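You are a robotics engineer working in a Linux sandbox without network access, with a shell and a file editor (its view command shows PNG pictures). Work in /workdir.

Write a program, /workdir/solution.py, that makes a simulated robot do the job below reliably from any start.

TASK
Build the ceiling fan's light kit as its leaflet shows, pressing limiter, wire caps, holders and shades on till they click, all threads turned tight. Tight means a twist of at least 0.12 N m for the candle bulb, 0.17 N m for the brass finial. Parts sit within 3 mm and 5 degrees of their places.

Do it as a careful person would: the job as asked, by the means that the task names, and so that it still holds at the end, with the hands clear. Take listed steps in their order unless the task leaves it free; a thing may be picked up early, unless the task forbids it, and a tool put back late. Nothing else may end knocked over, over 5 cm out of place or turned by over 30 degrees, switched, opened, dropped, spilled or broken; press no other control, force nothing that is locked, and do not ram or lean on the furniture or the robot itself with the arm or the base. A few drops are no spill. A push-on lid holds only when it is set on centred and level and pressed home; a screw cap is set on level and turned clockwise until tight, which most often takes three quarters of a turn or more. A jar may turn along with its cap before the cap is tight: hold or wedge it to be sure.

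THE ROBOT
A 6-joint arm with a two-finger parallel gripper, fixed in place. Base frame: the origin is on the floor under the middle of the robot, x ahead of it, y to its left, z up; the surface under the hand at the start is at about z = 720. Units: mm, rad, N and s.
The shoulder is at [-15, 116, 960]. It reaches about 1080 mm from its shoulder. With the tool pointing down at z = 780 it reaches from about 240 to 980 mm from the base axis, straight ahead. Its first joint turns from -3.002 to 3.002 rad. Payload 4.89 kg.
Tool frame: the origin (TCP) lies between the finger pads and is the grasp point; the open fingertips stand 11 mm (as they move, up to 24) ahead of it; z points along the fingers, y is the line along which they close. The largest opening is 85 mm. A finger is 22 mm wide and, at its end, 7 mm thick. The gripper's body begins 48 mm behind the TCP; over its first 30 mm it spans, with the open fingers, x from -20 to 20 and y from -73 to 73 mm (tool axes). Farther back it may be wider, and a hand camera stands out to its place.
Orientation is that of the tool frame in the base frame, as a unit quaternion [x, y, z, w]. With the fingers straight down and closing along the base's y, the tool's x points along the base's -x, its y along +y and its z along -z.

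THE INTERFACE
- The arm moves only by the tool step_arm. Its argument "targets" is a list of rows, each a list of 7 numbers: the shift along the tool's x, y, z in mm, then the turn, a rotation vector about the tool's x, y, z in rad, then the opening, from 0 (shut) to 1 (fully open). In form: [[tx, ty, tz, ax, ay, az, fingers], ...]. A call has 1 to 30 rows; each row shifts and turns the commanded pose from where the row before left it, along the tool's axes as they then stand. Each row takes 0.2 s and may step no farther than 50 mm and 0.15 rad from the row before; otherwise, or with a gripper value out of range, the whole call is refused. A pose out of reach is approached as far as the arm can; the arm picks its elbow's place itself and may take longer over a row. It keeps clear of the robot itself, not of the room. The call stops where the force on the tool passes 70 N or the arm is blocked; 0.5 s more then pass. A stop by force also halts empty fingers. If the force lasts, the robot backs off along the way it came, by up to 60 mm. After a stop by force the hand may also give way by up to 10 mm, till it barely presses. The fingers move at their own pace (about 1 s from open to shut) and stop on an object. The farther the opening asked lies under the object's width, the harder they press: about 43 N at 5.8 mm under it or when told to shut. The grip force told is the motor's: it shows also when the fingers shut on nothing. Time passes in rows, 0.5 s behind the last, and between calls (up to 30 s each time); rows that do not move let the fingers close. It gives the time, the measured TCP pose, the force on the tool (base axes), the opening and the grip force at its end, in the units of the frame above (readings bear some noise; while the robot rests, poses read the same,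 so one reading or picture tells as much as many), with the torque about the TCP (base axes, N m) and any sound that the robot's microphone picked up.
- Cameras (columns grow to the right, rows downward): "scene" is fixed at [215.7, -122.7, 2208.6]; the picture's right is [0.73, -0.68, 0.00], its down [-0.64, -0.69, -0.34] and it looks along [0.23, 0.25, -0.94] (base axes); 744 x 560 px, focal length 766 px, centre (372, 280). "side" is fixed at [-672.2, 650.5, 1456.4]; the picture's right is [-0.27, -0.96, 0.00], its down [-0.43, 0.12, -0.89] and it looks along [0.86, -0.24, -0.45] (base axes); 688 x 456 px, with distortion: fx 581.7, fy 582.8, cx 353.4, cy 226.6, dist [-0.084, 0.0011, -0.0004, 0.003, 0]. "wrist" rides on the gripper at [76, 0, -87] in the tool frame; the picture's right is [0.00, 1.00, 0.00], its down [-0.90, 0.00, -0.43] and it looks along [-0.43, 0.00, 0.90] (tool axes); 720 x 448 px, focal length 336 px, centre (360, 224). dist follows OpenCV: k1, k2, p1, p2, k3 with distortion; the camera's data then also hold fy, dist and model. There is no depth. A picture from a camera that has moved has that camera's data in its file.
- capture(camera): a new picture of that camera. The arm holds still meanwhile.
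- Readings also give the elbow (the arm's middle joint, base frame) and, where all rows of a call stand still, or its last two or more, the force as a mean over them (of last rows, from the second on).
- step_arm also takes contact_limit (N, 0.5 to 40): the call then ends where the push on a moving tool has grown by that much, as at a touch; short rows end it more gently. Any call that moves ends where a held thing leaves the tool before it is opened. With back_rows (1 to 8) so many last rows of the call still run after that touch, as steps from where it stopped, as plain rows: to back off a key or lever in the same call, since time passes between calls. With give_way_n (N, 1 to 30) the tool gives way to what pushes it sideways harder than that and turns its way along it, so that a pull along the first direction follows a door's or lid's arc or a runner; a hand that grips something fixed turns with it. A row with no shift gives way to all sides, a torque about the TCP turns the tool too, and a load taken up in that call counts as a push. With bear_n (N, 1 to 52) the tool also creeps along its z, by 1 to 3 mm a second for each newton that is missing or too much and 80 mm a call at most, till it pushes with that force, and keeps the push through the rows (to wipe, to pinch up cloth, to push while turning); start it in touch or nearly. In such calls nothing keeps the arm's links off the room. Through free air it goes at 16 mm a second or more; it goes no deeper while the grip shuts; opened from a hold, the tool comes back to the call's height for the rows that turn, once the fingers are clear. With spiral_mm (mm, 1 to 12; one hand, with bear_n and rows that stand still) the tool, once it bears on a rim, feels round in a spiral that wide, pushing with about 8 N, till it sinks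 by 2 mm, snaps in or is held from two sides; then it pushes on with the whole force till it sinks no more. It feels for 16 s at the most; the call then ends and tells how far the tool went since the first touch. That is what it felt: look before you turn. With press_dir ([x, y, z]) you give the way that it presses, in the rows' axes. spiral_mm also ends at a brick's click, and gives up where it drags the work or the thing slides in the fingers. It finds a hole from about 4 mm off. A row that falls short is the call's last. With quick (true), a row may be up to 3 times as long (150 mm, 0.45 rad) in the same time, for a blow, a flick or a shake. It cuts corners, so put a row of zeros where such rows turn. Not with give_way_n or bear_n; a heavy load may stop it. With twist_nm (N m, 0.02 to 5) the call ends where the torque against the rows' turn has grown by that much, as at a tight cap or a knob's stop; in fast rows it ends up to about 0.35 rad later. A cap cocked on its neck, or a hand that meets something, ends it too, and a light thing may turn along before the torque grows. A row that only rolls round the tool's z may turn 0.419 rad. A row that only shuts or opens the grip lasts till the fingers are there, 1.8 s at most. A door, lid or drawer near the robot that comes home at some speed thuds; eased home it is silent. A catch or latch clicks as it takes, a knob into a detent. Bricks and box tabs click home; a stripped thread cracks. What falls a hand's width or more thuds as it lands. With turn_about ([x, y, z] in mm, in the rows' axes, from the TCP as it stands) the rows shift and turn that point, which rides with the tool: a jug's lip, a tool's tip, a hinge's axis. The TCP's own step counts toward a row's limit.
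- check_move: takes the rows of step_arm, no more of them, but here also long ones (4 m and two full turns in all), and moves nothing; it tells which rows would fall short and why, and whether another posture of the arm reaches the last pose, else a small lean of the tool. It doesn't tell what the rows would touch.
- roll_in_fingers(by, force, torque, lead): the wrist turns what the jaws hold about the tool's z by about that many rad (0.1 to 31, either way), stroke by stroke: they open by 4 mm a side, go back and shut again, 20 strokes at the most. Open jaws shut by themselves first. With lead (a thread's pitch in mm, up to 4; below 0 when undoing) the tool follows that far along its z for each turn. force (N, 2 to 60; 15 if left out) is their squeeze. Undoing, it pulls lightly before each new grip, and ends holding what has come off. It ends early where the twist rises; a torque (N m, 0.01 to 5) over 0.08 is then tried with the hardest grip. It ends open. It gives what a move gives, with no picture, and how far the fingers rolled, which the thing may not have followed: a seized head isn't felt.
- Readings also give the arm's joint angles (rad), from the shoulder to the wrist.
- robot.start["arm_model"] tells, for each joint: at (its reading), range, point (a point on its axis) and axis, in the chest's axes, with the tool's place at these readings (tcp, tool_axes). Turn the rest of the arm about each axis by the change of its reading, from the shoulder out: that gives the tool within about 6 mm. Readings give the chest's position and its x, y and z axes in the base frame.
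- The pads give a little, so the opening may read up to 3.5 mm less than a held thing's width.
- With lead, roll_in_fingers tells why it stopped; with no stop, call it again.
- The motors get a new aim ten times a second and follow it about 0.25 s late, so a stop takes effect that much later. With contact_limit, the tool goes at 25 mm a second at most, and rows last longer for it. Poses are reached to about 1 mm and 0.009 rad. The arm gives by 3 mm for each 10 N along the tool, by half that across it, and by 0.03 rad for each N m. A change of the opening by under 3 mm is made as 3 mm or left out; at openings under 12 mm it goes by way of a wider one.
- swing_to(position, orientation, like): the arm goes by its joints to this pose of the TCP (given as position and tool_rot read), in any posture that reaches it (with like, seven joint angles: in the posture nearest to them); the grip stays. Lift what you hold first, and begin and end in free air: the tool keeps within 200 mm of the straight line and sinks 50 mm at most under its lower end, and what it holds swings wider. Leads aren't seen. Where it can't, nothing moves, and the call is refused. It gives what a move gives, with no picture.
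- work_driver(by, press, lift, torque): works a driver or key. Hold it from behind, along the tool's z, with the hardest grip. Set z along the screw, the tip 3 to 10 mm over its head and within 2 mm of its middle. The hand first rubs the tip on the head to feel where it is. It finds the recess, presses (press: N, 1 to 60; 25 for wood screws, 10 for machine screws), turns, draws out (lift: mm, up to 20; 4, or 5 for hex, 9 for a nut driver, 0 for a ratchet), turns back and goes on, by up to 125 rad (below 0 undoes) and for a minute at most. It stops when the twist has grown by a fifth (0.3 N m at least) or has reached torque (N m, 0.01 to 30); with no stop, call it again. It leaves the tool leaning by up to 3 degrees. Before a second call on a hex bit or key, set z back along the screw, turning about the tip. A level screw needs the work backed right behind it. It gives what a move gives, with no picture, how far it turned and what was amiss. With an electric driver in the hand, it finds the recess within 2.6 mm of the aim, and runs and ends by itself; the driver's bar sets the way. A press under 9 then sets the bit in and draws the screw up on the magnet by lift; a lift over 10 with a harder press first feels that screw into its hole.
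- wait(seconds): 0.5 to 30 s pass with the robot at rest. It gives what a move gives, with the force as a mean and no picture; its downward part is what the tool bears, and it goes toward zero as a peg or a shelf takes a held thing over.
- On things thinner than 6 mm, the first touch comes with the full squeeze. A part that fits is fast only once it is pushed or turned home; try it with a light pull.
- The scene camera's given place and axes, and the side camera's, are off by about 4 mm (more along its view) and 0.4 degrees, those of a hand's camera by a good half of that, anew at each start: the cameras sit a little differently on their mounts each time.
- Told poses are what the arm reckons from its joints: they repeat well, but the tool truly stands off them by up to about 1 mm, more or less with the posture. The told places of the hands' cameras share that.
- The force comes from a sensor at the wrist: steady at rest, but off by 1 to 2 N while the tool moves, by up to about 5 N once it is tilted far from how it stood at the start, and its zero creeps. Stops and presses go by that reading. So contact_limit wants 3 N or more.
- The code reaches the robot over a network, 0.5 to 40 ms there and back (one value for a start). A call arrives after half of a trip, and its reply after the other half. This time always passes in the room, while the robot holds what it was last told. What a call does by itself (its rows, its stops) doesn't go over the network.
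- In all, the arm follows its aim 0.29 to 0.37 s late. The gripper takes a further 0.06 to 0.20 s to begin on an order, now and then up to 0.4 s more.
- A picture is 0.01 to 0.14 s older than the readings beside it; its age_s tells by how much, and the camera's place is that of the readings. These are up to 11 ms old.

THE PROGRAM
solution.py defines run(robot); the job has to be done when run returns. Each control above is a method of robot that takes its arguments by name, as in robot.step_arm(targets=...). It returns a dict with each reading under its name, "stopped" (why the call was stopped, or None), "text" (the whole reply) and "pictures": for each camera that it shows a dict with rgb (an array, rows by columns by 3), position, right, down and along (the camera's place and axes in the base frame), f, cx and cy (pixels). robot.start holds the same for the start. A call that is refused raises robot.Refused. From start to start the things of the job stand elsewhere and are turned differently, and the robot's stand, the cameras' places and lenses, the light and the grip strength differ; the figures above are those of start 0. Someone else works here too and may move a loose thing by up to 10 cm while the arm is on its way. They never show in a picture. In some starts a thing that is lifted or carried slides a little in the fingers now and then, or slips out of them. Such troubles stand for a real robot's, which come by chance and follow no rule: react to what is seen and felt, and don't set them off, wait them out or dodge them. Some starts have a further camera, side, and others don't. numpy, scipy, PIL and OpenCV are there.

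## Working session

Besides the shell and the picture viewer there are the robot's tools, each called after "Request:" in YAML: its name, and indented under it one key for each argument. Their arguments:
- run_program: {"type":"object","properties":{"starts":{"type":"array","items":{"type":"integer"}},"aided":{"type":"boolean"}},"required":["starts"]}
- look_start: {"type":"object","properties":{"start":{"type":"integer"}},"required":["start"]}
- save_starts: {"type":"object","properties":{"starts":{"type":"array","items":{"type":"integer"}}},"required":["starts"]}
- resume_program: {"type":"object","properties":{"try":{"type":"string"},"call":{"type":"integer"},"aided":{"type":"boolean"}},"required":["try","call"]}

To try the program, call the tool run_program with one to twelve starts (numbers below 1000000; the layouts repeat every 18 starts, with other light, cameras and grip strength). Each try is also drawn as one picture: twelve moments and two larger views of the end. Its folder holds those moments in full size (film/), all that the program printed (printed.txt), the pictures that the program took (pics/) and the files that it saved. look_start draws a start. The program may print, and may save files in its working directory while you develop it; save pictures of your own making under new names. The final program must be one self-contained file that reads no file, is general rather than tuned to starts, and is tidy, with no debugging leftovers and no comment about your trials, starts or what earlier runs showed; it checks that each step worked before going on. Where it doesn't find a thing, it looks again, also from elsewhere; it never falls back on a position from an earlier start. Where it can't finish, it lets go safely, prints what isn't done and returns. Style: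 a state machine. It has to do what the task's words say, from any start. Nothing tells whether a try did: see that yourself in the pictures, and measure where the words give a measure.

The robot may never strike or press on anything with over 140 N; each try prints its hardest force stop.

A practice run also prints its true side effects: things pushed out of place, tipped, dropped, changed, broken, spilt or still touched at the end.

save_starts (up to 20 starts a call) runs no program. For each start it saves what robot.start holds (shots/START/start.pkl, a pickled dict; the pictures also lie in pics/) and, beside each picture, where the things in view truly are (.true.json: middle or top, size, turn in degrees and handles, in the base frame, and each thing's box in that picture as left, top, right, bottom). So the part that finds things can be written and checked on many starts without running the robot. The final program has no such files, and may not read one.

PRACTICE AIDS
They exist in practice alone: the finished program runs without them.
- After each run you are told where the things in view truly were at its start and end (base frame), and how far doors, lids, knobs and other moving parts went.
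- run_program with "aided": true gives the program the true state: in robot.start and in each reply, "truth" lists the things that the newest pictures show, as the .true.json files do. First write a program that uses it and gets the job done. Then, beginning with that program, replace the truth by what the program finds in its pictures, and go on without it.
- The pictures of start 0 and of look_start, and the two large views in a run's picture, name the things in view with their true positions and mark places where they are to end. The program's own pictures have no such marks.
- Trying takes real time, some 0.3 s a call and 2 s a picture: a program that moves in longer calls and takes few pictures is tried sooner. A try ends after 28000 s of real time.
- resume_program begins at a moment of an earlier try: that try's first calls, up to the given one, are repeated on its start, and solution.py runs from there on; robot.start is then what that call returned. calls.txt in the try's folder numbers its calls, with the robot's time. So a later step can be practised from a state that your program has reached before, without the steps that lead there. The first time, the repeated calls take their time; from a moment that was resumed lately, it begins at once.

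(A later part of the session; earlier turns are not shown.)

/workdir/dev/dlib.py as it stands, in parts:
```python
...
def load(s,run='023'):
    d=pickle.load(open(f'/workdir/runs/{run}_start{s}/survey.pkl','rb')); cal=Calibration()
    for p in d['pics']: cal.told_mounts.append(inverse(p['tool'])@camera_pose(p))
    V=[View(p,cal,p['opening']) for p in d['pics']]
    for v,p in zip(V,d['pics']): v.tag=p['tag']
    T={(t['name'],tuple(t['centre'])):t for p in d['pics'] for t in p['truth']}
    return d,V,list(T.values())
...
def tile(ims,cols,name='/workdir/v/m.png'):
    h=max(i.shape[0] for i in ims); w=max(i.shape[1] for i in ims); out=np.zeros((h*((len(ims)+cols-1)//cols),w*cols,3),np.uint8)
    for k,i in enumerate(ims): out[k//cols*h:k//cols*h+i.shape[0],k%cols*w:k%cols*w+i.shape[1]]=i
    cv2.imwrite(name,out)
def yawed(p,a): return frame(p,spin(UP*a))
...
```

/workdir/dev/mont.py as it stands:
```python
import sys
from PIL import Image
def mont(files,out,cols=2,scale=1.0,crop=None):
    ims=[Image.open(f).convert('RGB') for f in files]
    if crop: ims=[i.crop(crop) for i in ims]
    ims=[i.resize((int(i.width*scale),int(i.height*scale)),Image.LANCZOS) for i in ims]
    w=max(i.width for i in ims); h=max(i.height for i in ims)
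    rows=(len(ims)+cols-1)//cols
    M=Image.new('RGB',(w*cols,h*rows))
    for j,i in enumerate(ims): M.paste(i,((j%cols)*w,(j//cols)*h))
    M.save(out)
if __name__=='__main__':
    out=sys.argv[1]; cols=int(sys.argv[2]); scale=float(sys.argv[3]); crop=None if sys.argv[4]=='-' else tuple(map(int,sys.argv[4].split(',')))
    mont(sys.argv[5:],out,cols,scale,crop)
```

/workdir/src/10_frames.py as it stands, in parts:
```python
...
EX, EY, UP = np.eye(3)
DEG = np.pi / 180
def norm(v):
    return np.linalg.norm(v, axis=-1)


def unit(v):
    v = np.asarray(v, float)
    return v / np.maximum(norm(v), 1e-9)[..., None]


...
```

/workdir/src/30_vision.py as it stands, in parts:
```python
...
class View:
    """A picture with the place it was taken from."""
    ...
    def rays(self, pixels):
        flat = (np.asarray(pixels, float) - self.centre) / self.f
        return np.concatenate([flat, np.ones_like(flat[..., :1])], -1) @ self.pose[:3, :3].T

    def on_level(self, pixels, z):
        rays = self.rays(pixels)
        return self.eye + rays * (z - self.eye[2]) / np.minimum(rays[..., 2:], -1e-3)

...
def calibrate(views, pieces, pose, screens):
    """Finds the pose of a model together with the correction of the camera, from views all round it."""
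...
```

```bash
cd /workdir && cat src/30_vision.py dev/dlib.py dev/s1.py dev/t2.py
```

```text
# ---------------------------------------------------------------------------------------------- vision

def camera_pose(picture):
    return frame(picture["position"], axes(picture["along"], np.array(picture["right"], float)))


class Calibration:
    """How the wrist camera sits on the tool: as the robot tells it, and the correction found in the pictures."""

    def __init__(self):
        self.told_mounts = []
        self.correction = np.eye(4)
        self.zoom = 1.0

    @property
    def told_mount(self):
        mean = np.mean(self.told_mounts, 0)
        return frame(mean[:3, 3], axes(mean[:3, 2], mean[:3, 0]))

    @property
    def mount(self):
        return self.told_mount @ self.correction


class View:
    """A picture with the place it was taken from."""

    def __init__(self, picture, calibration=None, opening=None):
        self.rgb = np.ascontiguousarray(picture["rgb"])
        self.focal, self.centre = picture["f"], np.array([picture["cx"], picture["cy"]]) - 0.5
        if np.any(picture.get("dist", 0)):
            lens = np.array([[self.focal, 0, self.centre[0]], [0, picture["fy"], self.centre[1]], [0, 0, 1]])
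            plain = np.array([[self.focal, 0, self.centre[0]], [0, self.focal, self.centre[1]], [0, 0, 1]])
            self.rgb = cv2.undistort(self.rgb, lens, np.array(picture["dist"], float), None, plain)
        self.size = np.array(self.rgb.shape[1::-1])
        self.told, self.calibration = camera_pose(picture), calibration or Calibration()
        self.hand = [] if opening is None else placed(finger_model(opening), self.tool)
        self.smooth = cv2.GaussianBlur(self.rgb.astype(np.float32), (0, 0), 0.7)
        level = cv2.blur(self.smooth.mean(2), (5, 5))[..., None] + 25
        self.slopes = [cv2.Scharr(self.smooth, -1, dx, 1 - dx, scale=1 / 32) / level for dx in (1, 0)]

    @property
    def pose(self):
        return self.told @ self.calibration.correction

    @property
    def eye(self):
        return self.pose[:3, 3]

    @property
    def f(self):
        return self.focal * self.calibration.zoom

    @property
    def tool(self):
        return self.told @ inverse(self.calibration.told_mount)

    def project(self, points):
        local = apply(inverse(self.pose), points)
        return self.centre + self.f * local[..., :2] / np.maximum(local[..., 2:], 1)

    def rays(self, pixels):
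        flat = (np.asarray(pixels, float) - self.centre) / self.f
        return np.concatenate([flat, np.ones_like(flat[..., :1])], -1) @ self.pose[:3, :3].T

    def on_level(self, pixels, z):
        rays = self.rays(pixels)
        return self.eye + rays * (z - self.eye[2]) / np.minimum(rays[..., 2:], -1e-3)

    def shows(self, points, screens=()):
        """Whether each point lies in the picture and in front of the hand and of these pieces."""
        pixels, rays = self.project(points), points - self.eye
        seen = ((pixels > 3) & (pixels < self.size - 4)).all(1)
        if seen.any():
            shares = first_hits(self.hand + list(screens), self.eye, rays[seen])
            seen[seen] = (1 - shares) * norm(rays[seen]) < 3
        return seen

    def sample(self, image, pixels):
        pixels = np.asarray(pixels, np.float32)
        return cv2.remap(image, pixels[..., 0], pixels[..., 1], cv2.INTER_LINEAR, borderMode=cv2.BORDER_REPLICATE)


class Trace:
    """The edges of a model that one view shows, as points and tangents in the model's frame."""

    def __init__(self, view, pieces, pose, screens=(), spacing=3.5):
        self.view = view
        points, tangents = [], []
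        for piece in pieces:
            if piece.traced:
                eye = apply(inverse(pose @ piece.pose), view.eye)
                on_piece, along = piece.shape.edges(eye, spacing * norm(eye - piece.shape.centre) / view.f)
                points.append(apply(piece.pose, on_piece))
                tangents.append(along @ piece.pose[:3, :3].T)
        points, tangents = np.concatenate(points), np.concatenate(tangents)
        seen = view.shows(apply(pose, points), placed(pieces, pose) + list(screens))
        self.points, self.tangents = points[seen], tangents[seen]

    def __len__(self):
        return len(self.points)

    def drawn(self, pose):
        """The pixels of the points and the normals of the edges there."""
        pixels = self.view.project(apply(pose, self.points))
        along = unit(self.view.project(apply(pose, self.points + 0.1 * self.tangents)) - pixels)
        return pixels, along[:, ::-1] * (-1, 1)

    def strengths(self, pixels, normals):
        """How clearly the picture has an edge with this normal, for some pixels to each point."""
        dx, dy = (self.view.sample(slope, pixels) for slope in self.view.slopes)
        nx, ny = normals[:, None, None, 0], normals[:, None, None, 1]
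        return norm(dx * nx + dy * ny) - 1.2 * norm(dy * nx - dx * ny)

    def match(self, pose, reach):
        """For each point: the offset along its normal to the likeliest edge, and the trust in that edge (0 to 1)."""
        pixels, normals = self.drawn(pose)
        steps = np.arange(-reach - 0.5, reach + 0.6, 0.5)
        across = pixels[:, None] + steps[:, None] * normals[:, None]
        aside = normals[:, None, ::-1] * (1, -1)
        profile = sum(self.strengths(across + k * aside, normals) for k in (-1, 0, 1)) / 3
        before, here, after = profile[:, :-2], profile[:, 1:-1], profile[:, 2:]
        trust = np.where((here >= before) & (here > after) & (here > 0), here ** 2 / (here ** 2 + 0.025 ** 2), 0)
        offsets = steps[1:-1] + 0.25 * (before - after) / np.minimum(before - 2 * here + after, -1e-6)
        best = np.arange(len(pixels)), (trust / (1 + (offsets / (0.6 * reach)) ** 2)).argmax(1)
        return np.clip(offsets[best], -reach, reach), trust[best]

    def gradients(self, pose):
        """The points in the base frame, and how their offsets along the normals change as they move."""
        points, camera = apply(pose, self.points), self.view.pose
        local, normals = apply(inverse(camera), points), self.drawn(pose)[1]
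        slope = np.column_stack([normals, -(normals * local[:, :2]).sum(1) / local[:, 2]]) * self.view.f / local[:, 2:]
        return points, slope @ camera[:3, :3].T

    def support(self, pose):
        """How many of the points lie on an edge of the picture."""
        offsets, trust = self.match(pose, 2.0)
        return (trust * np.exp(-(offsets / 0.9) ** 2)).sum()


def robust_weights(offsets, trust, reach):
    return trust / (1 + (offsets / (0.25 * reach)) ** 2)


@dataclass(eq=False)
class Fit:
    """A measured pose, the share of its edge points that the pictures bear out, and how many points there were."""
    pose: np.ndarray
    score: float
    count: int


def fit_pose(views, pieces, pose, spread, screens=(), reaches=(6, 4, 2.5, 1.5), along=np.eye(3)):
    """Moves a model onto the edges in the views. The spread says how far the given pose may be off, in shifts
    and turns along the given axes."""
    basis = np.kron(np.eye(2), along)
    stiffness, guess, traces = basis @ np.diag(1 / np.square(spread)) @ basis.T, pose, []
    for stage, reach in enumerate(reaches):
        if stage in (0, len(reaches) - 2):
            traces = [trace for trace in (Trace(view, pieces, pose, screens) for view in views) if len(trace) > 3]
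        if not traces:
            return Fit(pose, 0.0, 0)
        offsets, trust = np.concatenate([trace.match(pose, reach) for trace in traces], 1)
        points, slopes = np.concatenate([trace.gradients(pose) for trace in traces], 1)
        rows = np.hstack([slopes, np.cross(points - pose[:3, 3], slopes)])
        pull, change = stiffness @ difference(pose, guess), np.zeros(6)
        for repeat in range(4):
            weights = robust_weights(offsets - rows @ change, trust, reach * (2 if repeat == 0 else 1))
            change = np.linalg.solve(rows.T * weights @ rows + stiffness, rows.T * weights @ offsets + pull)
        pose = nudged(pose, change)
    count = sum(map(len, traces))
    return Fit(pose, sum(trace.support(pose) for trace in traces) / count, count)


def calibrate(views, pieces, pose, screens):
    """Finds the pose of a model together with the correction of the camera, from views all round it."""
    calibration = views[0].calibration
    stiffness = np.diag(1 / np.square([20, 20, 20, 0.003, 0.003, 0.2] + [5, 5, 8, 0.01, 0.01, 0.01] + [0.004]))
    for reach in (9, 7, 5, 4, 3, 2, 2, 1.5, 1.5):
        rows, matches = [], []
        for trace in filter(len, (Trace(view, pieces, pose, screens) for view in views)):
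            points, slopes = trace.gradients(pose)
            camera, (pixels, normals) = trace.view.pose, trace.drawn(pose)
            rows.append(np.column_stack([
                slopes, np.cross(points - pose[:3, 3], slopes),
                -slopes @ camera[:3, :3], -np.cross(points - camera[:3, 3], slopes) @ camera[:3, :3],
                (normals * (pixels - trace.view.centre)).sum(1)]))
            matches.append(trace.match(pose, reach))
        rows, (offsets, trust) = np.concatenate(rows), np.concatenate(matches, 1)
        level = np.concatenate([np.zeros(3), np.cross(pose[:3, 2], UP)])
        pull = stiffness @ np.concatenate([level, difference(calibration.correction, np.eye(4)), [1 - calibration.zoom]])
        change = np.zeros(13)
        for repeat in range(4):
            weights = 0.1 * robust_weights(offsets - rows @ change, trust, reach * (2 if repeat == 0 else 1))
            change = np.linalg.solve(rows.T * weights @ rows + stiffness, rows.T * weights @ offsets + pull)
        pose = nudged(pose, change[:6])
        calibration.correction = calibration.correction @ frame(change[6:9], spin(change[9:12]))
        calibration.zoom *= 1 + change[12]
    return pose
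import pickle,glob,sys,time,os
for f in sorted(glob.glob('/workdir/src/[1-9]*.py')): exec(compile(open(f).read(),f,'exec'))
def load(s,run='023'):
    d=pickle.load(open(f'/workdir/runs/{run}_start{s}/survey.pkl','rb')); cal=Calibration()
    for p in d['pics']: cal.told_mounts.append(inverse(p['tool'])@camera_pose(p))
    V=[View(p,cal,p['opening']) for p in d['pics']]
    for v,p in zip(V,d['pics']): v.tag=p['tag']
    T={(t['name'],tuple(t['centre'])):t for p in d['pics'] for t in p['truth']}
    return d,V,list(T.values())
def overlay(view,items,scale=2,screens=(),crop=None):
    im=cv2.resize(view.rgb[...,::-1],None,fx=scale,fy=scale,interpolation=cv2.INTER_CUBIC)
    for pieces,pose in items:
        t=Trace(view,pieces,pose,screens)
        if not len(t): continue
        px,n=t.drawn(pose); o,w=t.match(pose,2.0); g=w*np.exp(-(o/0.9)**2)
        for q,a in zip(px,g): cv2.circle(im,tuple(np.round((q+0.5)*scale*4-2).astype(int)),4,(0,255,0) if a>0.4 else (0,0,255),-1,cv2.LINE_AA,2)
    if crop is not None: im=im[crop[1]*scale:crop[3]*scale,crop[0]*scale:crop[2]*scale]
    return im
def tile(ims,cols,name='/workdir/v/m.png'):
    h=max(i.shape[0] for i in ims); w=max(i.shape[1] for i in ims); out=np.zeros((h*((len(ims)+cols-1)//cols),w*cols,3),np.uint8)
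    for k,i in enumerate(ims): out[k//cols*h:k//cols*h+i.shape[0],k%cols*w:k%cols*w+i.shape[1]]=i
    cv2.imwrite(name,out)
def yawed(p,a): return frame(p,spin(UP*a))
np.set_printoptions(precision=2,suppress=True,linewidth=160)
import pickle
def table_rect(p,z=720):
    rgb=cv2.GaussianBlur(p['rgb'].astype(np.float32),(0,0),1.5)+8
    g=np.log(rgb[...,1]/rgb[...,0])+0.5*np.log(rgb[...,1]/rgb[...,2])
    t,m=cv2.threshold(np.clip((g-np.percentile(g,10))*250,0,255).astype(np.uint8),0,1,cv2.THRESH_OTSU)
    b=np.log(rgb[...,1]/rgb[...,2]); m&=(b>np.median(b[m>0])-0.12)
    m=cv2.morphologyEx(m,cv2.MORPH_OPEN,np.ones((5,5),np.uint8))
    n,l,st,_=cv2.connectedComponentsWithStats(m); big=st[1:,4].max(); v,u=np.nonzero(np.isin(l,[i for i in range(1,n) if st[i,4]>big*0.15]))
    D=np.array(p['along'])+np.outer((u-p['cx'])/p['f'],p['right'])+np.outer((v-p['cy'])/p['f'],p['down']); X=p['position']+D*((z-p['position'][2])/D[:,2:])
    return cv2.boxPoints(cv2.minAreaRect(X[:,:2].astype(np.float32)))
MOUNT=frame((75.4,-0.8,-86.8),axes((-0.43,0,0.9028),EY))
def look_pose(target,dist,tilt,az):
    ray=-(UP*np.cos(tilt)+heading(az)*np.sin(tilt)); R=axes(ray,np.cross(heading(az),UP))
    R=R@spin(EX*-12*DEG)
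    return frame(target-ray*dist,R)@inverse(MOUNT)
def travel(arm,goal):
    q0=solve_arm([arm.aim])[0][0]; q1=solve_arm([goal])[0][0]; n=int(max(np.abs(q1-q0).max()/0.09,norm(goal[:3,3]-arm.aim[:3,3])/40))+1
    P=[frame(arm.aim[:3,3]+(goal[:3,3]-arm.aim[:3,3])*k/n,tool_rotation(q0+(q1-q0)*k/n)) for k in range(1,n+1)]; out=[];a=arm.aim
    for p in P: out+=between(a,p,45); a=p
    s=arm.follow(out,rest=1)
    if s: print('stopped',s)
def run(robot):
    arm=Arm(robot); arm.width=85.; C=table_rect(robot.start['pictures']['scene']); c=C.mean(0); e=[C[1]-C[0],C[2]-C[1]]; e.sort(key=lambda v:-norm(v)); a=unit(e[0]); b=unit(e[1]); b*=np.sign(b@c); a=np.array([b[1],-b[0]])
    front=c-b*norm(e[1])/2; pics=[]
    arm.go(shifted(arm.aim,UP*(1070-arm.aim[2,3])))
    def snap(tag):
        r=robot.capture(camera='wrist'); p=dict(r['pictures']['wrist']); p['tool']=arm.pose; p['opening']=arm.opening; p['truth']=r.get('truth'); p['tag']=tag; pics.append(p)
    for d,ss in ((110,(-480,-240,0,240,480)),(370,(480,240,0,-240,-480))):
        for s in ss:
            t=np.r_[front+a*s+b*d,720]
            for tilt in (13,20,27,34,41):
                T=look_pose(t,440,tilt*DEG,bearing(t)+np.pi)
                if solve_arm([T])[1][0]: break
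            else: print('skip',t); continue
            travel(arm,T); snap('survey')
    F=[t for p in pics for t in p['truth'] if 'fitter' in t['name']][0]; t=np.array(F['centre'],float); t[2]=795
    a0=bearing(np.r_[-b,0])
    for az,tilt,dist in ((0,40,260),(-70,15,250),(-130,40,280),(-170,15,270),(130,13,260),(80,42,260),(0,5,240)):
        T=look_pose(t,dist,tilt*DEG,a0+az*DEG); j,ok,_,_=solve_arm([T])
        if not ok[0]: print('skip cal',az,j); continue
        if abs(j[0,5]-solve_arm([arm.aim])[0][0,5])>2: arm.go(shifted(arm.aim,UP*60))
        travel(arm,T); snap('cal')
    pickle.dump(dict(pics=pics,scene=robot.start['pictures']['scene'],rect=C),open('survey.pkl','wb'))
exec(open('dev/dlib.py').read())
for s in range(1,10):
    d,V,T=load(s); F=[t for t in T if 'fitter' in t['name']][0]; P=yawed((F['centre'][0],F['centre'][1],720),F['yaw']*DEG)
    C=[v for v in V if v.tag=='cal']; t0=time.time(); P=calibrate(C,MODELS['fitter'],P,[]); cal=V[0].calibration
    print(s,P[:3,3],F['centre'],round(bearing(P[:3,0])/DEG,2),'tilt',(P[:2,2]/DEG),'corr',difference(np.eye(4),cal.correction)*[1,1,1,57.3,57.3,57.3],round(cal.zoom,4),round(time.time()-t0,1))
    fs=[fit_pose([v],MODELS['fitter'],P,[5,5,1,.003,.003,.1]) for v in C]
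    print('   ',np.array([f.score for f in fs]),[f.count for f in fs],'dev',np.abs([difference(P,f.pose) for f in fs]).max(0)*[1,1,1,57,57,57])
    if s==9: tile([overlay(v,[(MODELS['fitter'],P)],2,crop=(160,0,560,300)) for v in C[:4]],2)
```

View /workdir/start0/pics/000_scene.png

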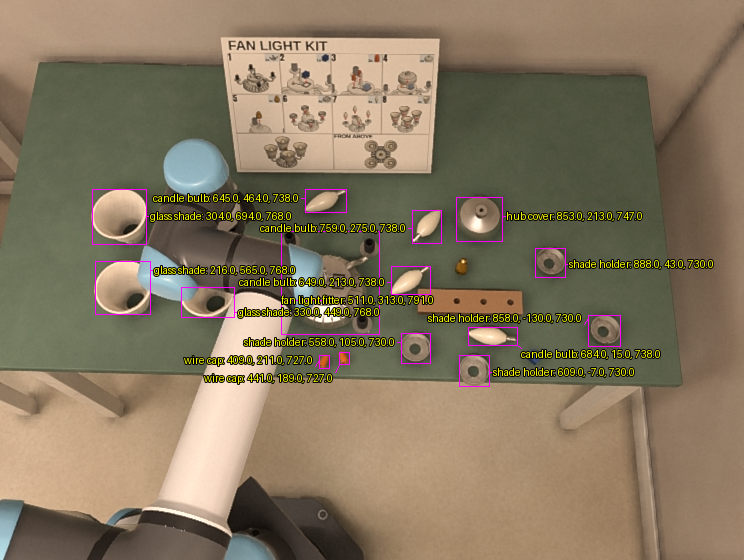

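```bash
cd /workdir && cat dev/e4lib.py dev/xlib.py dev/plotlay.py; ls shots/0 shots/0/pics; cat shots/0/pics/*scene.true.json | head -c 3500
```

```text
import re
UP=np.array([0,0,1.])
def hz(deg): return np.array([np.cos(np.radians(deg)),np.sin(np.radians(deg)),0])
def tool(z,x):
    z=unit(z); x=unit(x-z*(x@z)); return np.c_[x,np.cross(z,x),z]
def tip(w): return 11+np.sqrt(57.3**2-(36.8-(85-w)/2)**2)-43.9
def brief(r,tag=''):
    t=[l for l in r['text'].split('\n') if not re.match('(time|position|tool_rot|force|wrist_torque|opening|grip_force|joint angles|elbow|chest|joints allow|truth)',l)]
    print(tag,'t',r.get('time'),r.get('position'),'F',r.get('force'),'T',r.get('wrist_torque'),'o',r.get('opening'),r.get('grip_force'),' | '.join(t).replace('the commanded pose now lies on the row\'s line, as far along as the tool got','')[:400])
class Y(X):
    def step(s,rows,tag='',**k):
        s.last=s.r.step_arm(targets=[[float(a) for a in r] for r in rows],**k)
        for r in rows: s.p=s.p+s.R@r[:3]; s.R=s.R@Rot.from_rotvec(r[3:6]).as_matrix()
        s.mp=np.array(s.last['position']); s.mR=Rot.from_quat(s.last['tool_rot']).as_matrix()
        e=s.mp-s.p; rv=Rot.from_matrix(s.R.T@s.mR).as_rotvec()
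        if s.last['stopped'] or 'bear_n' in k or np.linalg.norm(e)>1.6: s.p=s.mp.copy()
        else: s.p=s.p+0.25*e
        s.R=s.mR if np.linalg.norm(rv)>0.016 else s.R@Rot.from_rotvec(rv*0.1).as_matrix()
        if tag or s.last['stopped'] or 'heard' in s.last['text']: brief(s.last,tag)
        return s.last
    def to(s,p,R=None,step=45,tag='',fine=0,**k):
        R=s.R if R is None else R; rows=s.rows(p,R,step)
        for i in range(0,len(rows),30): s.step(rows[i:i+30],tag,**k)
        if fine:
            if np.linalg.norm(s.p-p)>0.3: s.step(s.rows(p,R))
            print('  err',(s.mp-p).round(2),round(Rot.from_matrix(s.mR.T@R).magnitude(),4))
    def trip(s,p,R,via=930):
        q0=ik(s.p,s.R); q1=ik(p,R); assert q1 is not None and abs(q1[5])<3.05,q1
        if s.p[2]<via: s.to([s.p[0],s.p[1],via])
        p0=s.p.copy(); pt=np.array([p[0],p[1],max(via,p[2])]); n=int(np.ceil(np.abs(q1-q0).max()/1.5))
        for i in range(1,n+1): s.to(p0+(pt-p0)*i/n,fk(q0+(q1-q0)*i/n)[1])
        s.to(p,R,fine=3)
    def width(s,w,tag='grip'):
        s.g=w/85; s.step([[0]*6+[s.g]],tag)
    def still(s,n,tag,**k): return s.step([[0]*6+[s.g]]*n,tag,**k)
FR=Rot.from_euler('z',-48.536,degrees=True).as_matrix(); FT=np.array([512.16,312.89,721.24])
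def F(*p): return FR@np.array(p,float)+FT
def carry(x,Rg,pg,Ro,po,Rd,pd):
    D=Rd@Ro.T; return pd+D@(pg-po),D@Rg
def axes(a,y): y=unit(y-a*(y@a)); return np.c_[np.cross(y,a),y,a]
import numpy as np, pickle, json
from scipy.spatial.transform import Rotation as Rot
from PIL import Image
def unit(v):
    v=np.asarray(v,float); return v/np.linalg.norm(v)
CAM_P=np.array([76.,0,-87]); CAM_A=unit([-0.4327,0,0.9015]); CAM_R=np.array([0,1.,0]); CAM_D=np.cross(CAM_A,CAM_R)
def down(yaw):
    # tool x points along -(cos yaw, sin yaw)
    x=-np.array([np.cos(yaw),np.sin(yaw),0]); z=np.array([0,0,-1.]); return np.c_[x,np.cross(z,x),z]
def cam_pose(eye,target,yaw):
    a=unit(np.array(target,float)-eye)
    r=np.array([-np.sin(yaw),np.cos(yaw),0.]); r=unit(r-a*(r@a)); d=np.cross(a,r)
    R=np.c_[r,d,a]@np.c_[CAM_R,CAM_D,CAM_A].T
    return np.array(eye)-R@CAM_P,R
class X:
    def __init__(s,robot):
        s.r=robot; s.last=robot.start; s.p=np.array(robot.start['position']); s.R=Rot.from_quat(robot.start['tool_rot']).as_matrix(); s.g=1.0; s.n=0
    def rows(s,p,R,step=45,rs=0.14,g=None):
        g=s.g if g is None else g
        rv=Rot.from_matrix(s.R.T@R).as_rotvec(); d=np.array(p,float)-s.p
        n=max(1,int(np.ceil(max(np.linalg.norm(d)/step,np.linalg.norm(rv)/rs))))
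        out=[];Rc=s.R
        for i in range(n):
            out.append(list(Rc.T@d/n)+list(rv/n)+[g]); Rc=Rc@Rot.from_rotvec(rv/n).as_matrix()
        return out
    def sync(s):
        s.p=np.array(s.last['position']); s.R=Rot.from_quat(s.last['tool_rot']).as_matrix()
    def go(s,p,R=None,step=45,rs=0.14,g=None,**k):
        R=s.R if R is None else R
        if g is not None: s.g=g
        rows=s.rows(p,R,step,rs)
        for i in range(0,len(rows),30):
            s.last=s.r.step_arm(targets=[[float(x) for x in r] for r in rows[i:i+30]],**k)
            if s.last['stopped']: break
        s.p=np.array(p,float); s.R=R
        print('go',np.round(p,1),'->',s.last['position'],'f',s.last['force'],'open',s.last['opening'],s.last['stopped'], 'pics',list(s.last.get('pictures',{})))
        if s.last['stopped']: print(s.last['text']); s.sync()
        return s.last
    def grip(s,g):
        s.g=g; s.last=s.r.step_arm(targets=[[0,0,0,0,0,0,g]]); print('grip',g,s.last['opening'],s.last['grip_force']); return s.last
    def snap(s,name,cam='wrist'):
        r=s.r.capture(camera=cam); p=r['pictures'][cam]
        Image.fromarray(p['rgb']).save(name+'.png'); q=dict(p); q['tcp']=r.get('position'); q['rot']=r.get('tool_rot'); q['opening']=r.get('opening'); q['truth']=r.get('truth'); pickle.dump(q,open(name+'.pkl','wb')); return p
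def ray(p,u,v): return p['along']+p['right']*(u-p['cx'])/p['f']+p['down']*(v-p['cy'])/p['f']
def onz(p,u,v,z):
    d=ray(p,u,v); return p['position']+d*(z-p['position'][2])/d[2]
import pickle,json,glob,numpy as np,cv2
img=np.full((1100,1000,3),255,np.uint8)
P=lambda x,y:(int(300+x/2),int(650-y/2))
col={'glass shade':(200,0,200),'candle bulb':(0,160,160),'shade holder':(90,90,90),'hub cover':(255,0,0),'wire cap':(0,100,255),'fan light fitter':(0,0,0)}
for r in (400,600,800,985,1100): cv2.circle(img,P(0,0),r//2,(220,220,220))
for s in range(18):
    d=pickle.load(open(f'shots/{s}/start.pkl','rb')); p=d['pictures']['scene']; T={}
    for f in glob.glob(f'shots/{s}/pics/*.true.json'):
        j=json.load(open(f)); j=j if isinstance(j,list) else j.get('things',j)
        for t in j: T[(t['name'],tuple(t['centre']))]=t
    for t in T.values(): cv2.circle(img,P(*t['centre'][:2]),4,col.get(t['name'],(0,255,0)),-1)
    hsv=cv2.cvtColor(p['rgb'],cv2.COLOR_RGB2HSV); m=((hsv[...,0]>32)&(hsv[...,0]<95)&(hsv[...,1]>35)).astype(np.uint8); m=cv2.morphologyEx(m,cv2.MORPH_OPEN,np.ones((5,5)))
    n,l,st,_=cv2.connectedComponentsWithStats(m); v,u=np.nonzero(np.isin(l,[i for i in range(1,n) if st[i,4]>3000]))
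    D=np.array(p['along'])+np.outer((u-p['cx'])/p['f'],p['right'])+np.outer((v-p['cy'])/p['f'],p['down']); X=p['position']+D*((720-p['position'][2])/D[:,2:])
    rc=cv2.minAreaRect(X[:,:2].astype(np.float32)); print(s,np.round(rc[0]),np.round(rc[1]),round(rc[2],1),len(T))
    cv2.polylines(img,[np.array([P(*q) for q in cv2.boxPoints(rc)])],True,(0,180,0))
    cv2.drawMarker(img,P(*d['position'][:2]),(0,0,255),cv2.MARKER_CROSS,8)
cv2.imwrite('v/m.png',img)
shots/0:
pics
start.pkl

shots/0/pics:
000_scene.json
000_scene.png
000_scene.true.json
000_side.json
000_side.png
000_side.true.json
000_wrist.json
000_wrist.png
000_wrist.true.json
{"time_s": 0.0, "things": [{"name": "fan light fitter", "centre": [511.0, 313.0, 791.0], "size": [196.0, 196.0, 142.0], "yaw": -49.0, "tilt": 0, "foot_top_z": [720.0, 862.0], "box": [281, 231, 379, 334]}, {"name": "hub cover", "centre": [853.0, 213.0, 747.0], "size": [94.0, 94.0, 54.0], "yaw": 170.0, "tilt": 0, "foot_top_z": [720.0, 774.0], "handles": [[853.0, 213.0, 768.0]], "box": [456, 197, 502, 241]}, {"name": "shade holder", "centre": [558.0, 105.0, 730.0], "size": [59.0, 59.0, 20.0], "yaw": -49.0, "tilt": 0, "foot_top_z": [720.0, 740.0], "box": [401, 333, 430, 363]}, {"name": "candle bulb", "centre": [645.0, 464.0, 738.0], "size": [35.0, 35.0, 95.0], "yaw": 163.0, "tilt": 95, "foot_top_z": [716.0, 759.0], "box": [305, 189, 346, 212]}, {"name": "glass shade", "centre": [304.0, 694.0, 768.0], "size": [108.0, 108.0, 96.0], "yaw": -138.0, "tilt": 0, "foot_top_z": [720.0, 816.0], "handles": [[273.0, 729.0, 808.0]], "box": [92, 189, 146, 244]}, {"name": "shade holder", "centre": [609.0, -7.0, 730.0], "size": [59.0, 59.0, 20.0], "yaw": -41.0, "tilt": 0, "foot_top_z": [720.0, 740.0], "box": [459, 355, 489, 386]}, {"name": "candle bulb", "centre":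 [649.0, 213.0, 738.0], "size": [35.0, 35.0, 95.0], "yaw": 171.0, "tilt": 95, "foot_top_z": [716.0, 759.0], "box": [391, 266, 430, 294]}, {"name": "glass shade", "centre": [414.0, 591.0, 768.0], "size": [108.0, 108.0, 96.0], "yaw": 175.0, "tilt": 0, "foot_top_z": [720.0, 816.0], "handles": [[418.0, 637.0, 808.0]]}, {"name": "shade holder", "centre": [858.0, -130.0, 730.0], "size": [59.0, 59.0, 20.0], "yaw": -92.0, "tilt": 0, "foot_top_z": [720.0, 740.0], "box": [588, 315, 620, 346]}, {"name": "candle bulb", "centre": [759.0, 275.0, 738.0], "size": [35.0, 35.0, 95.0], "yaw": 9.0, "tilt": 95, "foot_top_z": [716.0, 759.0], "box": [412, 210, 441, 243]}, {"name": "glass shade", "centre": [330.0, 449.0, 768.0], "size": [108.0, 108.0, 96.0], "yaw": -42.0, "tilt": 0, "foot_top_z": [720.0, 816.0], "handles": [[298.0, 415.0, 808.0]], "box": [181, 287, 234, 317]}, {"name": "shade holder", "centre": [888.0, 43.0, 730.0], "size": [59.0, 59.0, 20.0], "yaw": 15.0, "tilt": 0, "foot_top_z": [720.0, 740.0], "box": [535, 248, 565, 277]}, {"name": "candle bulb", "centre": [684.0, 15.0, 738.0], "size": [35.0, 35.0, 95.0], "yaw": 127.0, "tilt": 95, "foot_top_z": [716.0, 759.0], "box": [468, 327, 517, 345]}, {"name": "glass shade", "centre": [216.0, 565.0, 768.0], "size": [108.0, 108.0, 96.0], "yaw": 152.0, "tilt": 0, "foot_top_z": [720.0, 816.0], "handles": [[238.0, 607.0, 808.0]], "box": [95, 261, 150, 314]}, {"name": "wire cap", "centre": [409.0, 211.0, 727.0], "size": [15.0, 15.0, 22.0], "yaw": 26.0, "tilt": 96, "foot_top_z": [718.0, 736.0], "box": [319, 355, 329, 368]}, {"name": "wire cap", "centre": [441.0, 189.0, 727.0], "size": [15.0, 15.0, 22.0], "yaw": 64.0, "tilt": 96, "foot_top_z": [718.0, 736.0], "box": [339, 352, 349, 364]}]}
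```

```bash
cd /workdir && cat > dev/t3.py <<'E'
exec(open('dev/dlib.py').read())
s=int(sys.argv[1]); d,V,T=load(s)
tile([v.rgb[...,::-1] for v in V if v.tag=='survey'][:6],2)
E
python3 dev/t3.py 3
```

```text
(no output)
```

View /workdir/v/m.png

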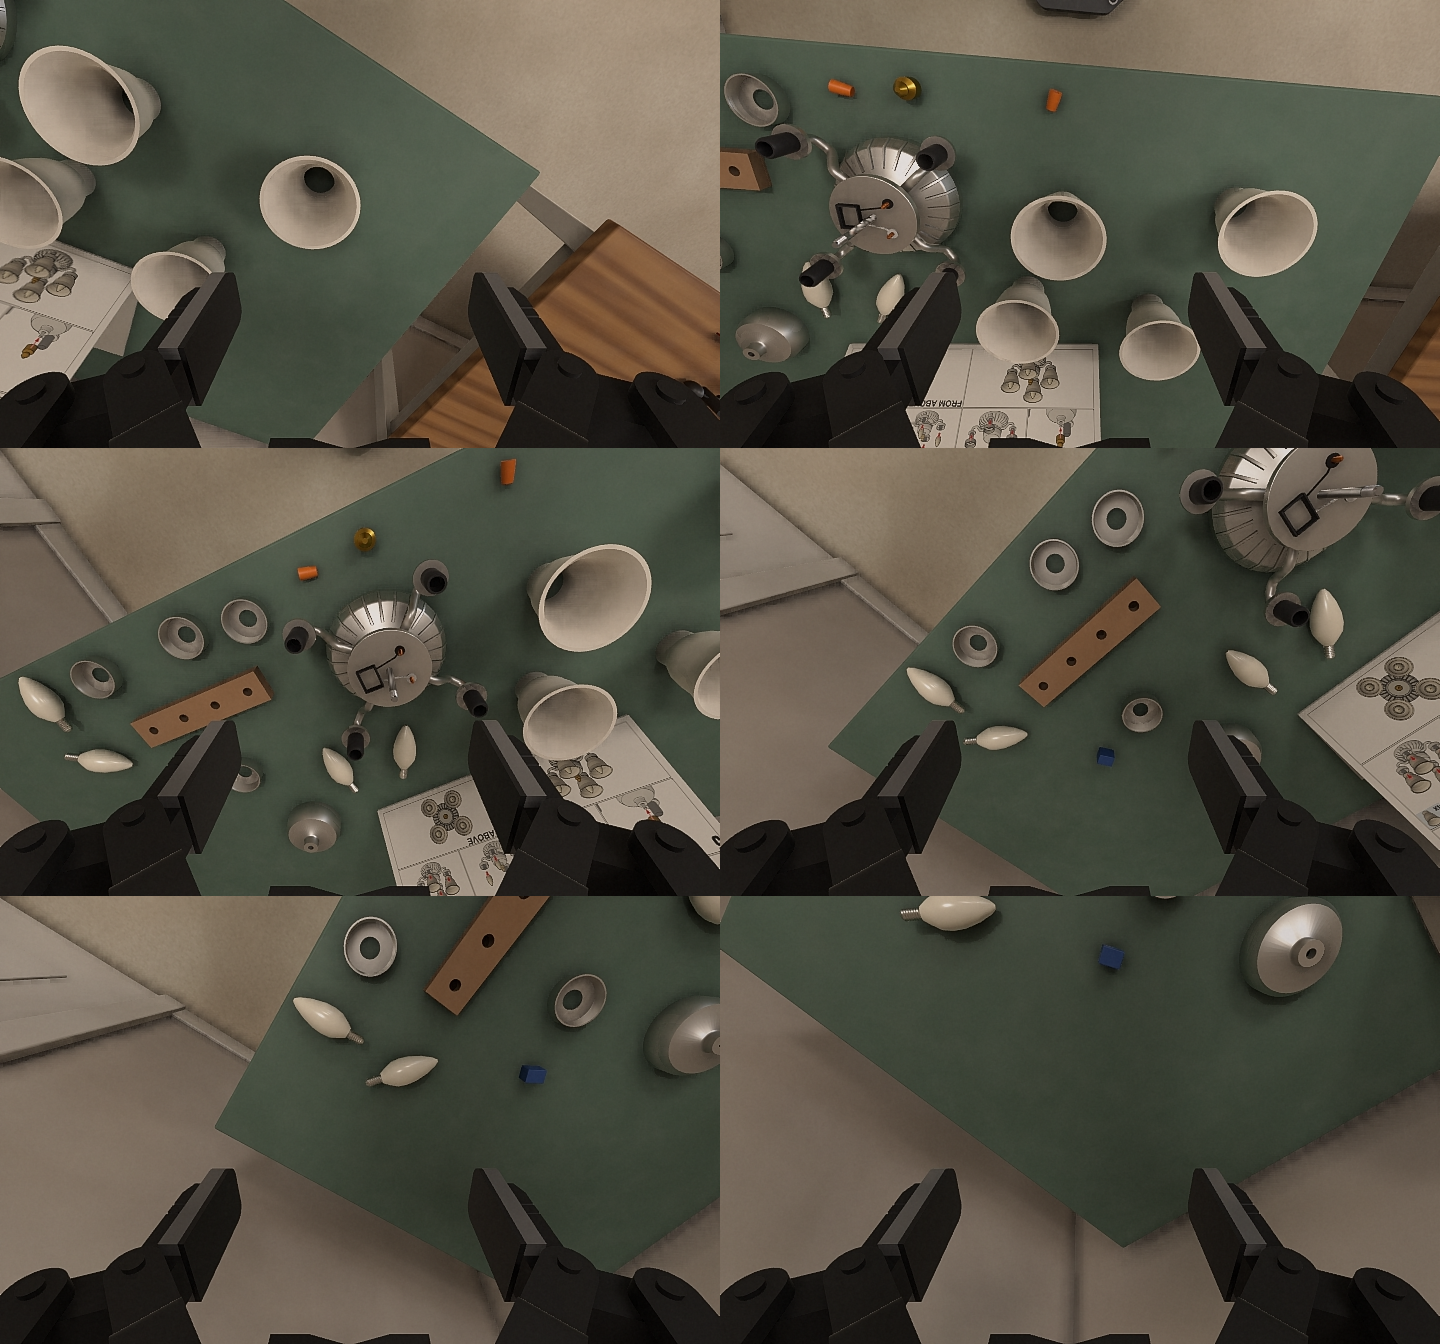

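```bash
cd /workdir && cat > dev/t4.py <<'E'
import json,glob,numpy as np
for s in range(18):
    T={}
    for f in glob.glob(f'shots/{s}/pics/*.true.json'):
        for t in json.load(open(f))['things']: T[(t['name'],tuple(t['centre']))]=t
    out=[]
    for t in T.values():
        c=t['centre']; r=np.hypot(c[0]-60,c[1])+60
        if r>950: out.append(f"{t['name'].split()[-1]} r{r:.0f} y{(t['yaw']-np.degrees(np.arctan2(c[1],c[0]))+180)%360-180:.0f} t{t['tilt']}")
    F=[t for t in T.values() if 'fitter' in t['name']][0]
    st=[t['centre'][2] for t in T.values() if 'bulb' in t['name'] and t['tilt']<45]
    print(s,len(T),'F r',round(np.hypot(*F['centre'][:2])),'stand',st,'; '.join(out))
print({k[0] for k in T})
E
python3 dev/t4.py; ls shots/*/pics/*side.png | tr '\n' ' '; cat > dev/t3.py <<'E'
exec(open('dev/dlib.py').read())
ims=[]
for s,ks in ((3,(7,8,9)),(5,(6,7,8))):
    d,V,T=load(s); ims+=[V[k].rgb[...,::-1] for k in ks]
tile(ims,2)
E
python3 dev/t3.py
```

```text
0 16 F r 599 stand [] 
1 16 F r 615 stand [] holder r958 y143 t0; holder r1022 y144 t0; bulb r973 y135 t95
2 16 F r 571 stand [] holder r951 y-14 t0
3 16 F r 576 stand [] 
4 16 F r 642 stand [] holder r959 y-149 t0
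5 16 F r 616 stand [] 
6 16 F r 624 stand [] 
7 16 F r 594 stand [] 
8 16 F r 657 stand [] 
9 16 F r 687 stand [] bulb r1084 y-97 t95; holder r962 y163 t0
10 16 F r 615 stand [] holder r1041 y-38 t0
11 16 F r 595 stand [] bulb r976 y85 t95
12 16 F r 670 stand [] cover r978 y-174 t0; holder r1057 y-168 t0; bulb r1004 y128 t95
13 16 F r 699 stand [771.0] bulb r1098 y109 t95; holder r972 y-63 t0; bulb r979 y-100 t95
14 16 F r 728 stand [] bulb r1022 y71 t95; holder r1031 y-74 t0; holder r972 y-123 t0
15 16 F r 696 stand [] cover r1030 y-29 t0; bulb r1004 y138 t95; holder r960 y-137 t0; bulb r991 y-158 t95
16 16 F r 658 stand [] bulb r986 y-178 t95
17 16 F r 707 stand [] cover r1034 y149 t0; bulb r951 y131 t95; bulb r1019 y-148 t95; holder r1114 y-33 t0
{'shade holder', 'candle bulb', 'hub cover', 'fan light fitter', 'glass shade', 'wire cap'}
shots/0/pics/000_side.png shots/1/pics/000_side.png shots/10/pics/000_side.png shots/11/pics/000_side.png shots/12/pics/000_side.png shots/13/pics/000_side.png shots/14/pics/000_side.png shots/15/pics/000_side.png shots/16/pics/000_side.png shots/17/pics/000_side.png shots/2/pics/000_side.png shots/3/pics/000_side.png shots/4/pics/000_side.png shots/5/pics/000_side.png shots/6/pics/000_side.png shots/7/pics/000_side.png shots/8/pics/000_side.png shots/9/pics/000_side.png 
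```

View /workdir/v/m.png

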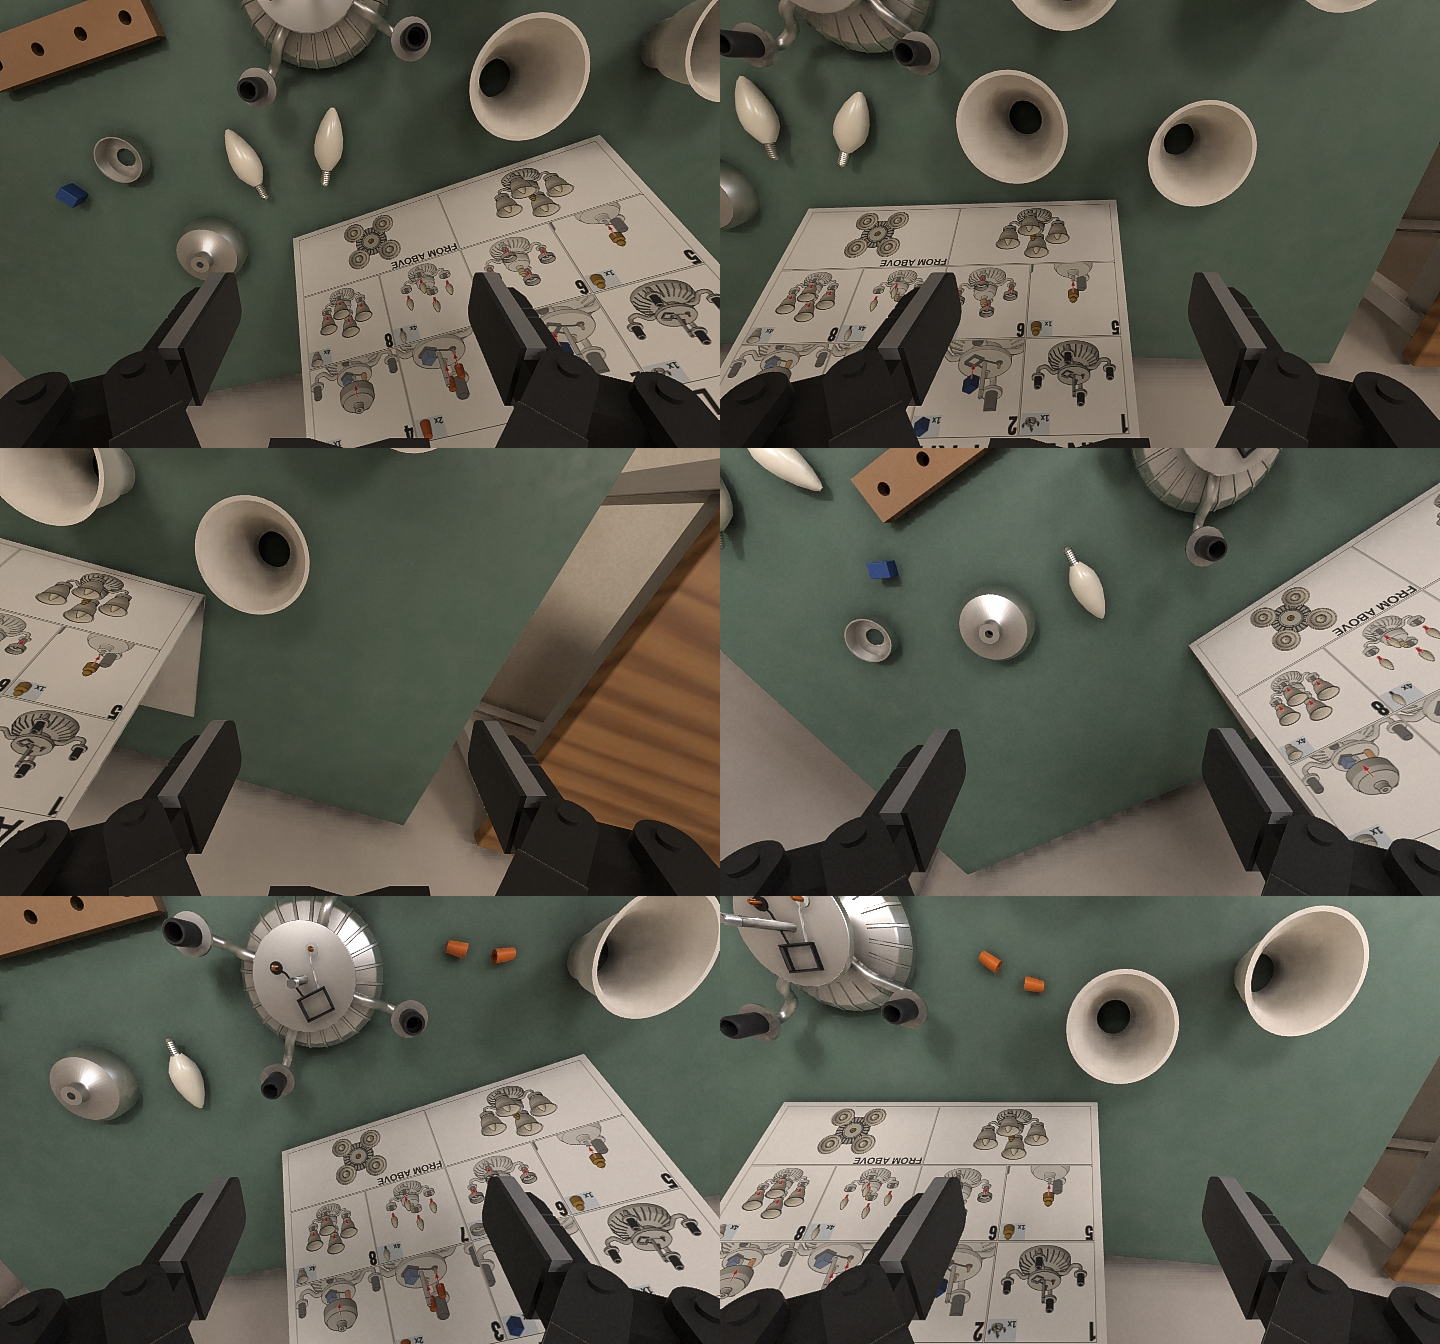

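```bash
cd /workdir && cat > dev/t5.py <<'E'
exec(open('dev/dlib.py').read())
CAL={}
for s in range(1,10):
    d,V,T=load(s); F=[t for t in T if 'fitter' in t['name']][0]; P=yawed((F['centre'][0],F['centre'][1],720),F['yaw']*DEG)
    P=calibrate([v for v in V if v.tag=='cal'],MODELS['fitter'],P,[]); c=V[0].calibration; CAL[s]=(c.correction,c.zoom,P)
    if s==3:
        z=P[2,3]
        print(V[7].on_level([(293,239),(600,136)],z),V[8].on_level([(88,209),(395,200)],z),V[9].on_level([(205,596-448),(195,717-448)],z))
        print(d['rect'])
pickle.dump(CAL,open('dev/cals.pkl','wb'))
d=pickle.load(open('shots/0/start.pkl','rb')); v=View(d['pictures']['scene']); B=v.on_level([(237,171),(432,172)],720); print(B,norm(B[0]-B[1]))
a=unit(B[1]-B[0]); n=np.cross(UP,a)
for b,px in zip(B,[(221,37),(440,39)]):
    r=v.rays(px); k=((b-v.eye)@a)/(r@a); p=v.eye+k*r-b; print(p@n,p[2],norm(p))
for z in (920,940,960,980,1000): 
    Tp=v.on_level([(221,37),(440,39)],z); print(z,norm(Tp[0]-Tp[1]),(Tp-B)@n)
E
python3 dev/t5.py; python3 dev/mont.py v/m.png 2 1 - shots/0/pics/000_side.png shots/7/pics/000_side.png shots/13/pics/000_side.png shots/17/pics/000_side.png
```

```text
[[810.47 346.27 720.28]
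 [488.7  624.58 720.28]] [[812.51 343.19 720.28]
 [491.03 619.88 720.28]] [[490.94 620.21 720.28]
 [612.94 765.99 720.28]]
[[-101.38  593.62]
 [ 892.63 -387.33]
 [1399.46  126.24]
 [ 405.44 1107.2 ]]
[[541.64 658.69 720.  ]
 [851.43 367.35 720.  ]] 425.26313092477204
158.0171744481921 251.52871712357523 297.0456580366424
154.50451360260473 253.2134101387535 296.6288519306139
920 443.16392953235066 [197.61 195.3 ]
940 436.2857061964458 [182.24 179.97]
960 429.4074828605409 [166.88 164.63]
980 422.52925952463613 [151.51 149.3 ]
1000 415.6510361887311 [136.14 133.97]
```

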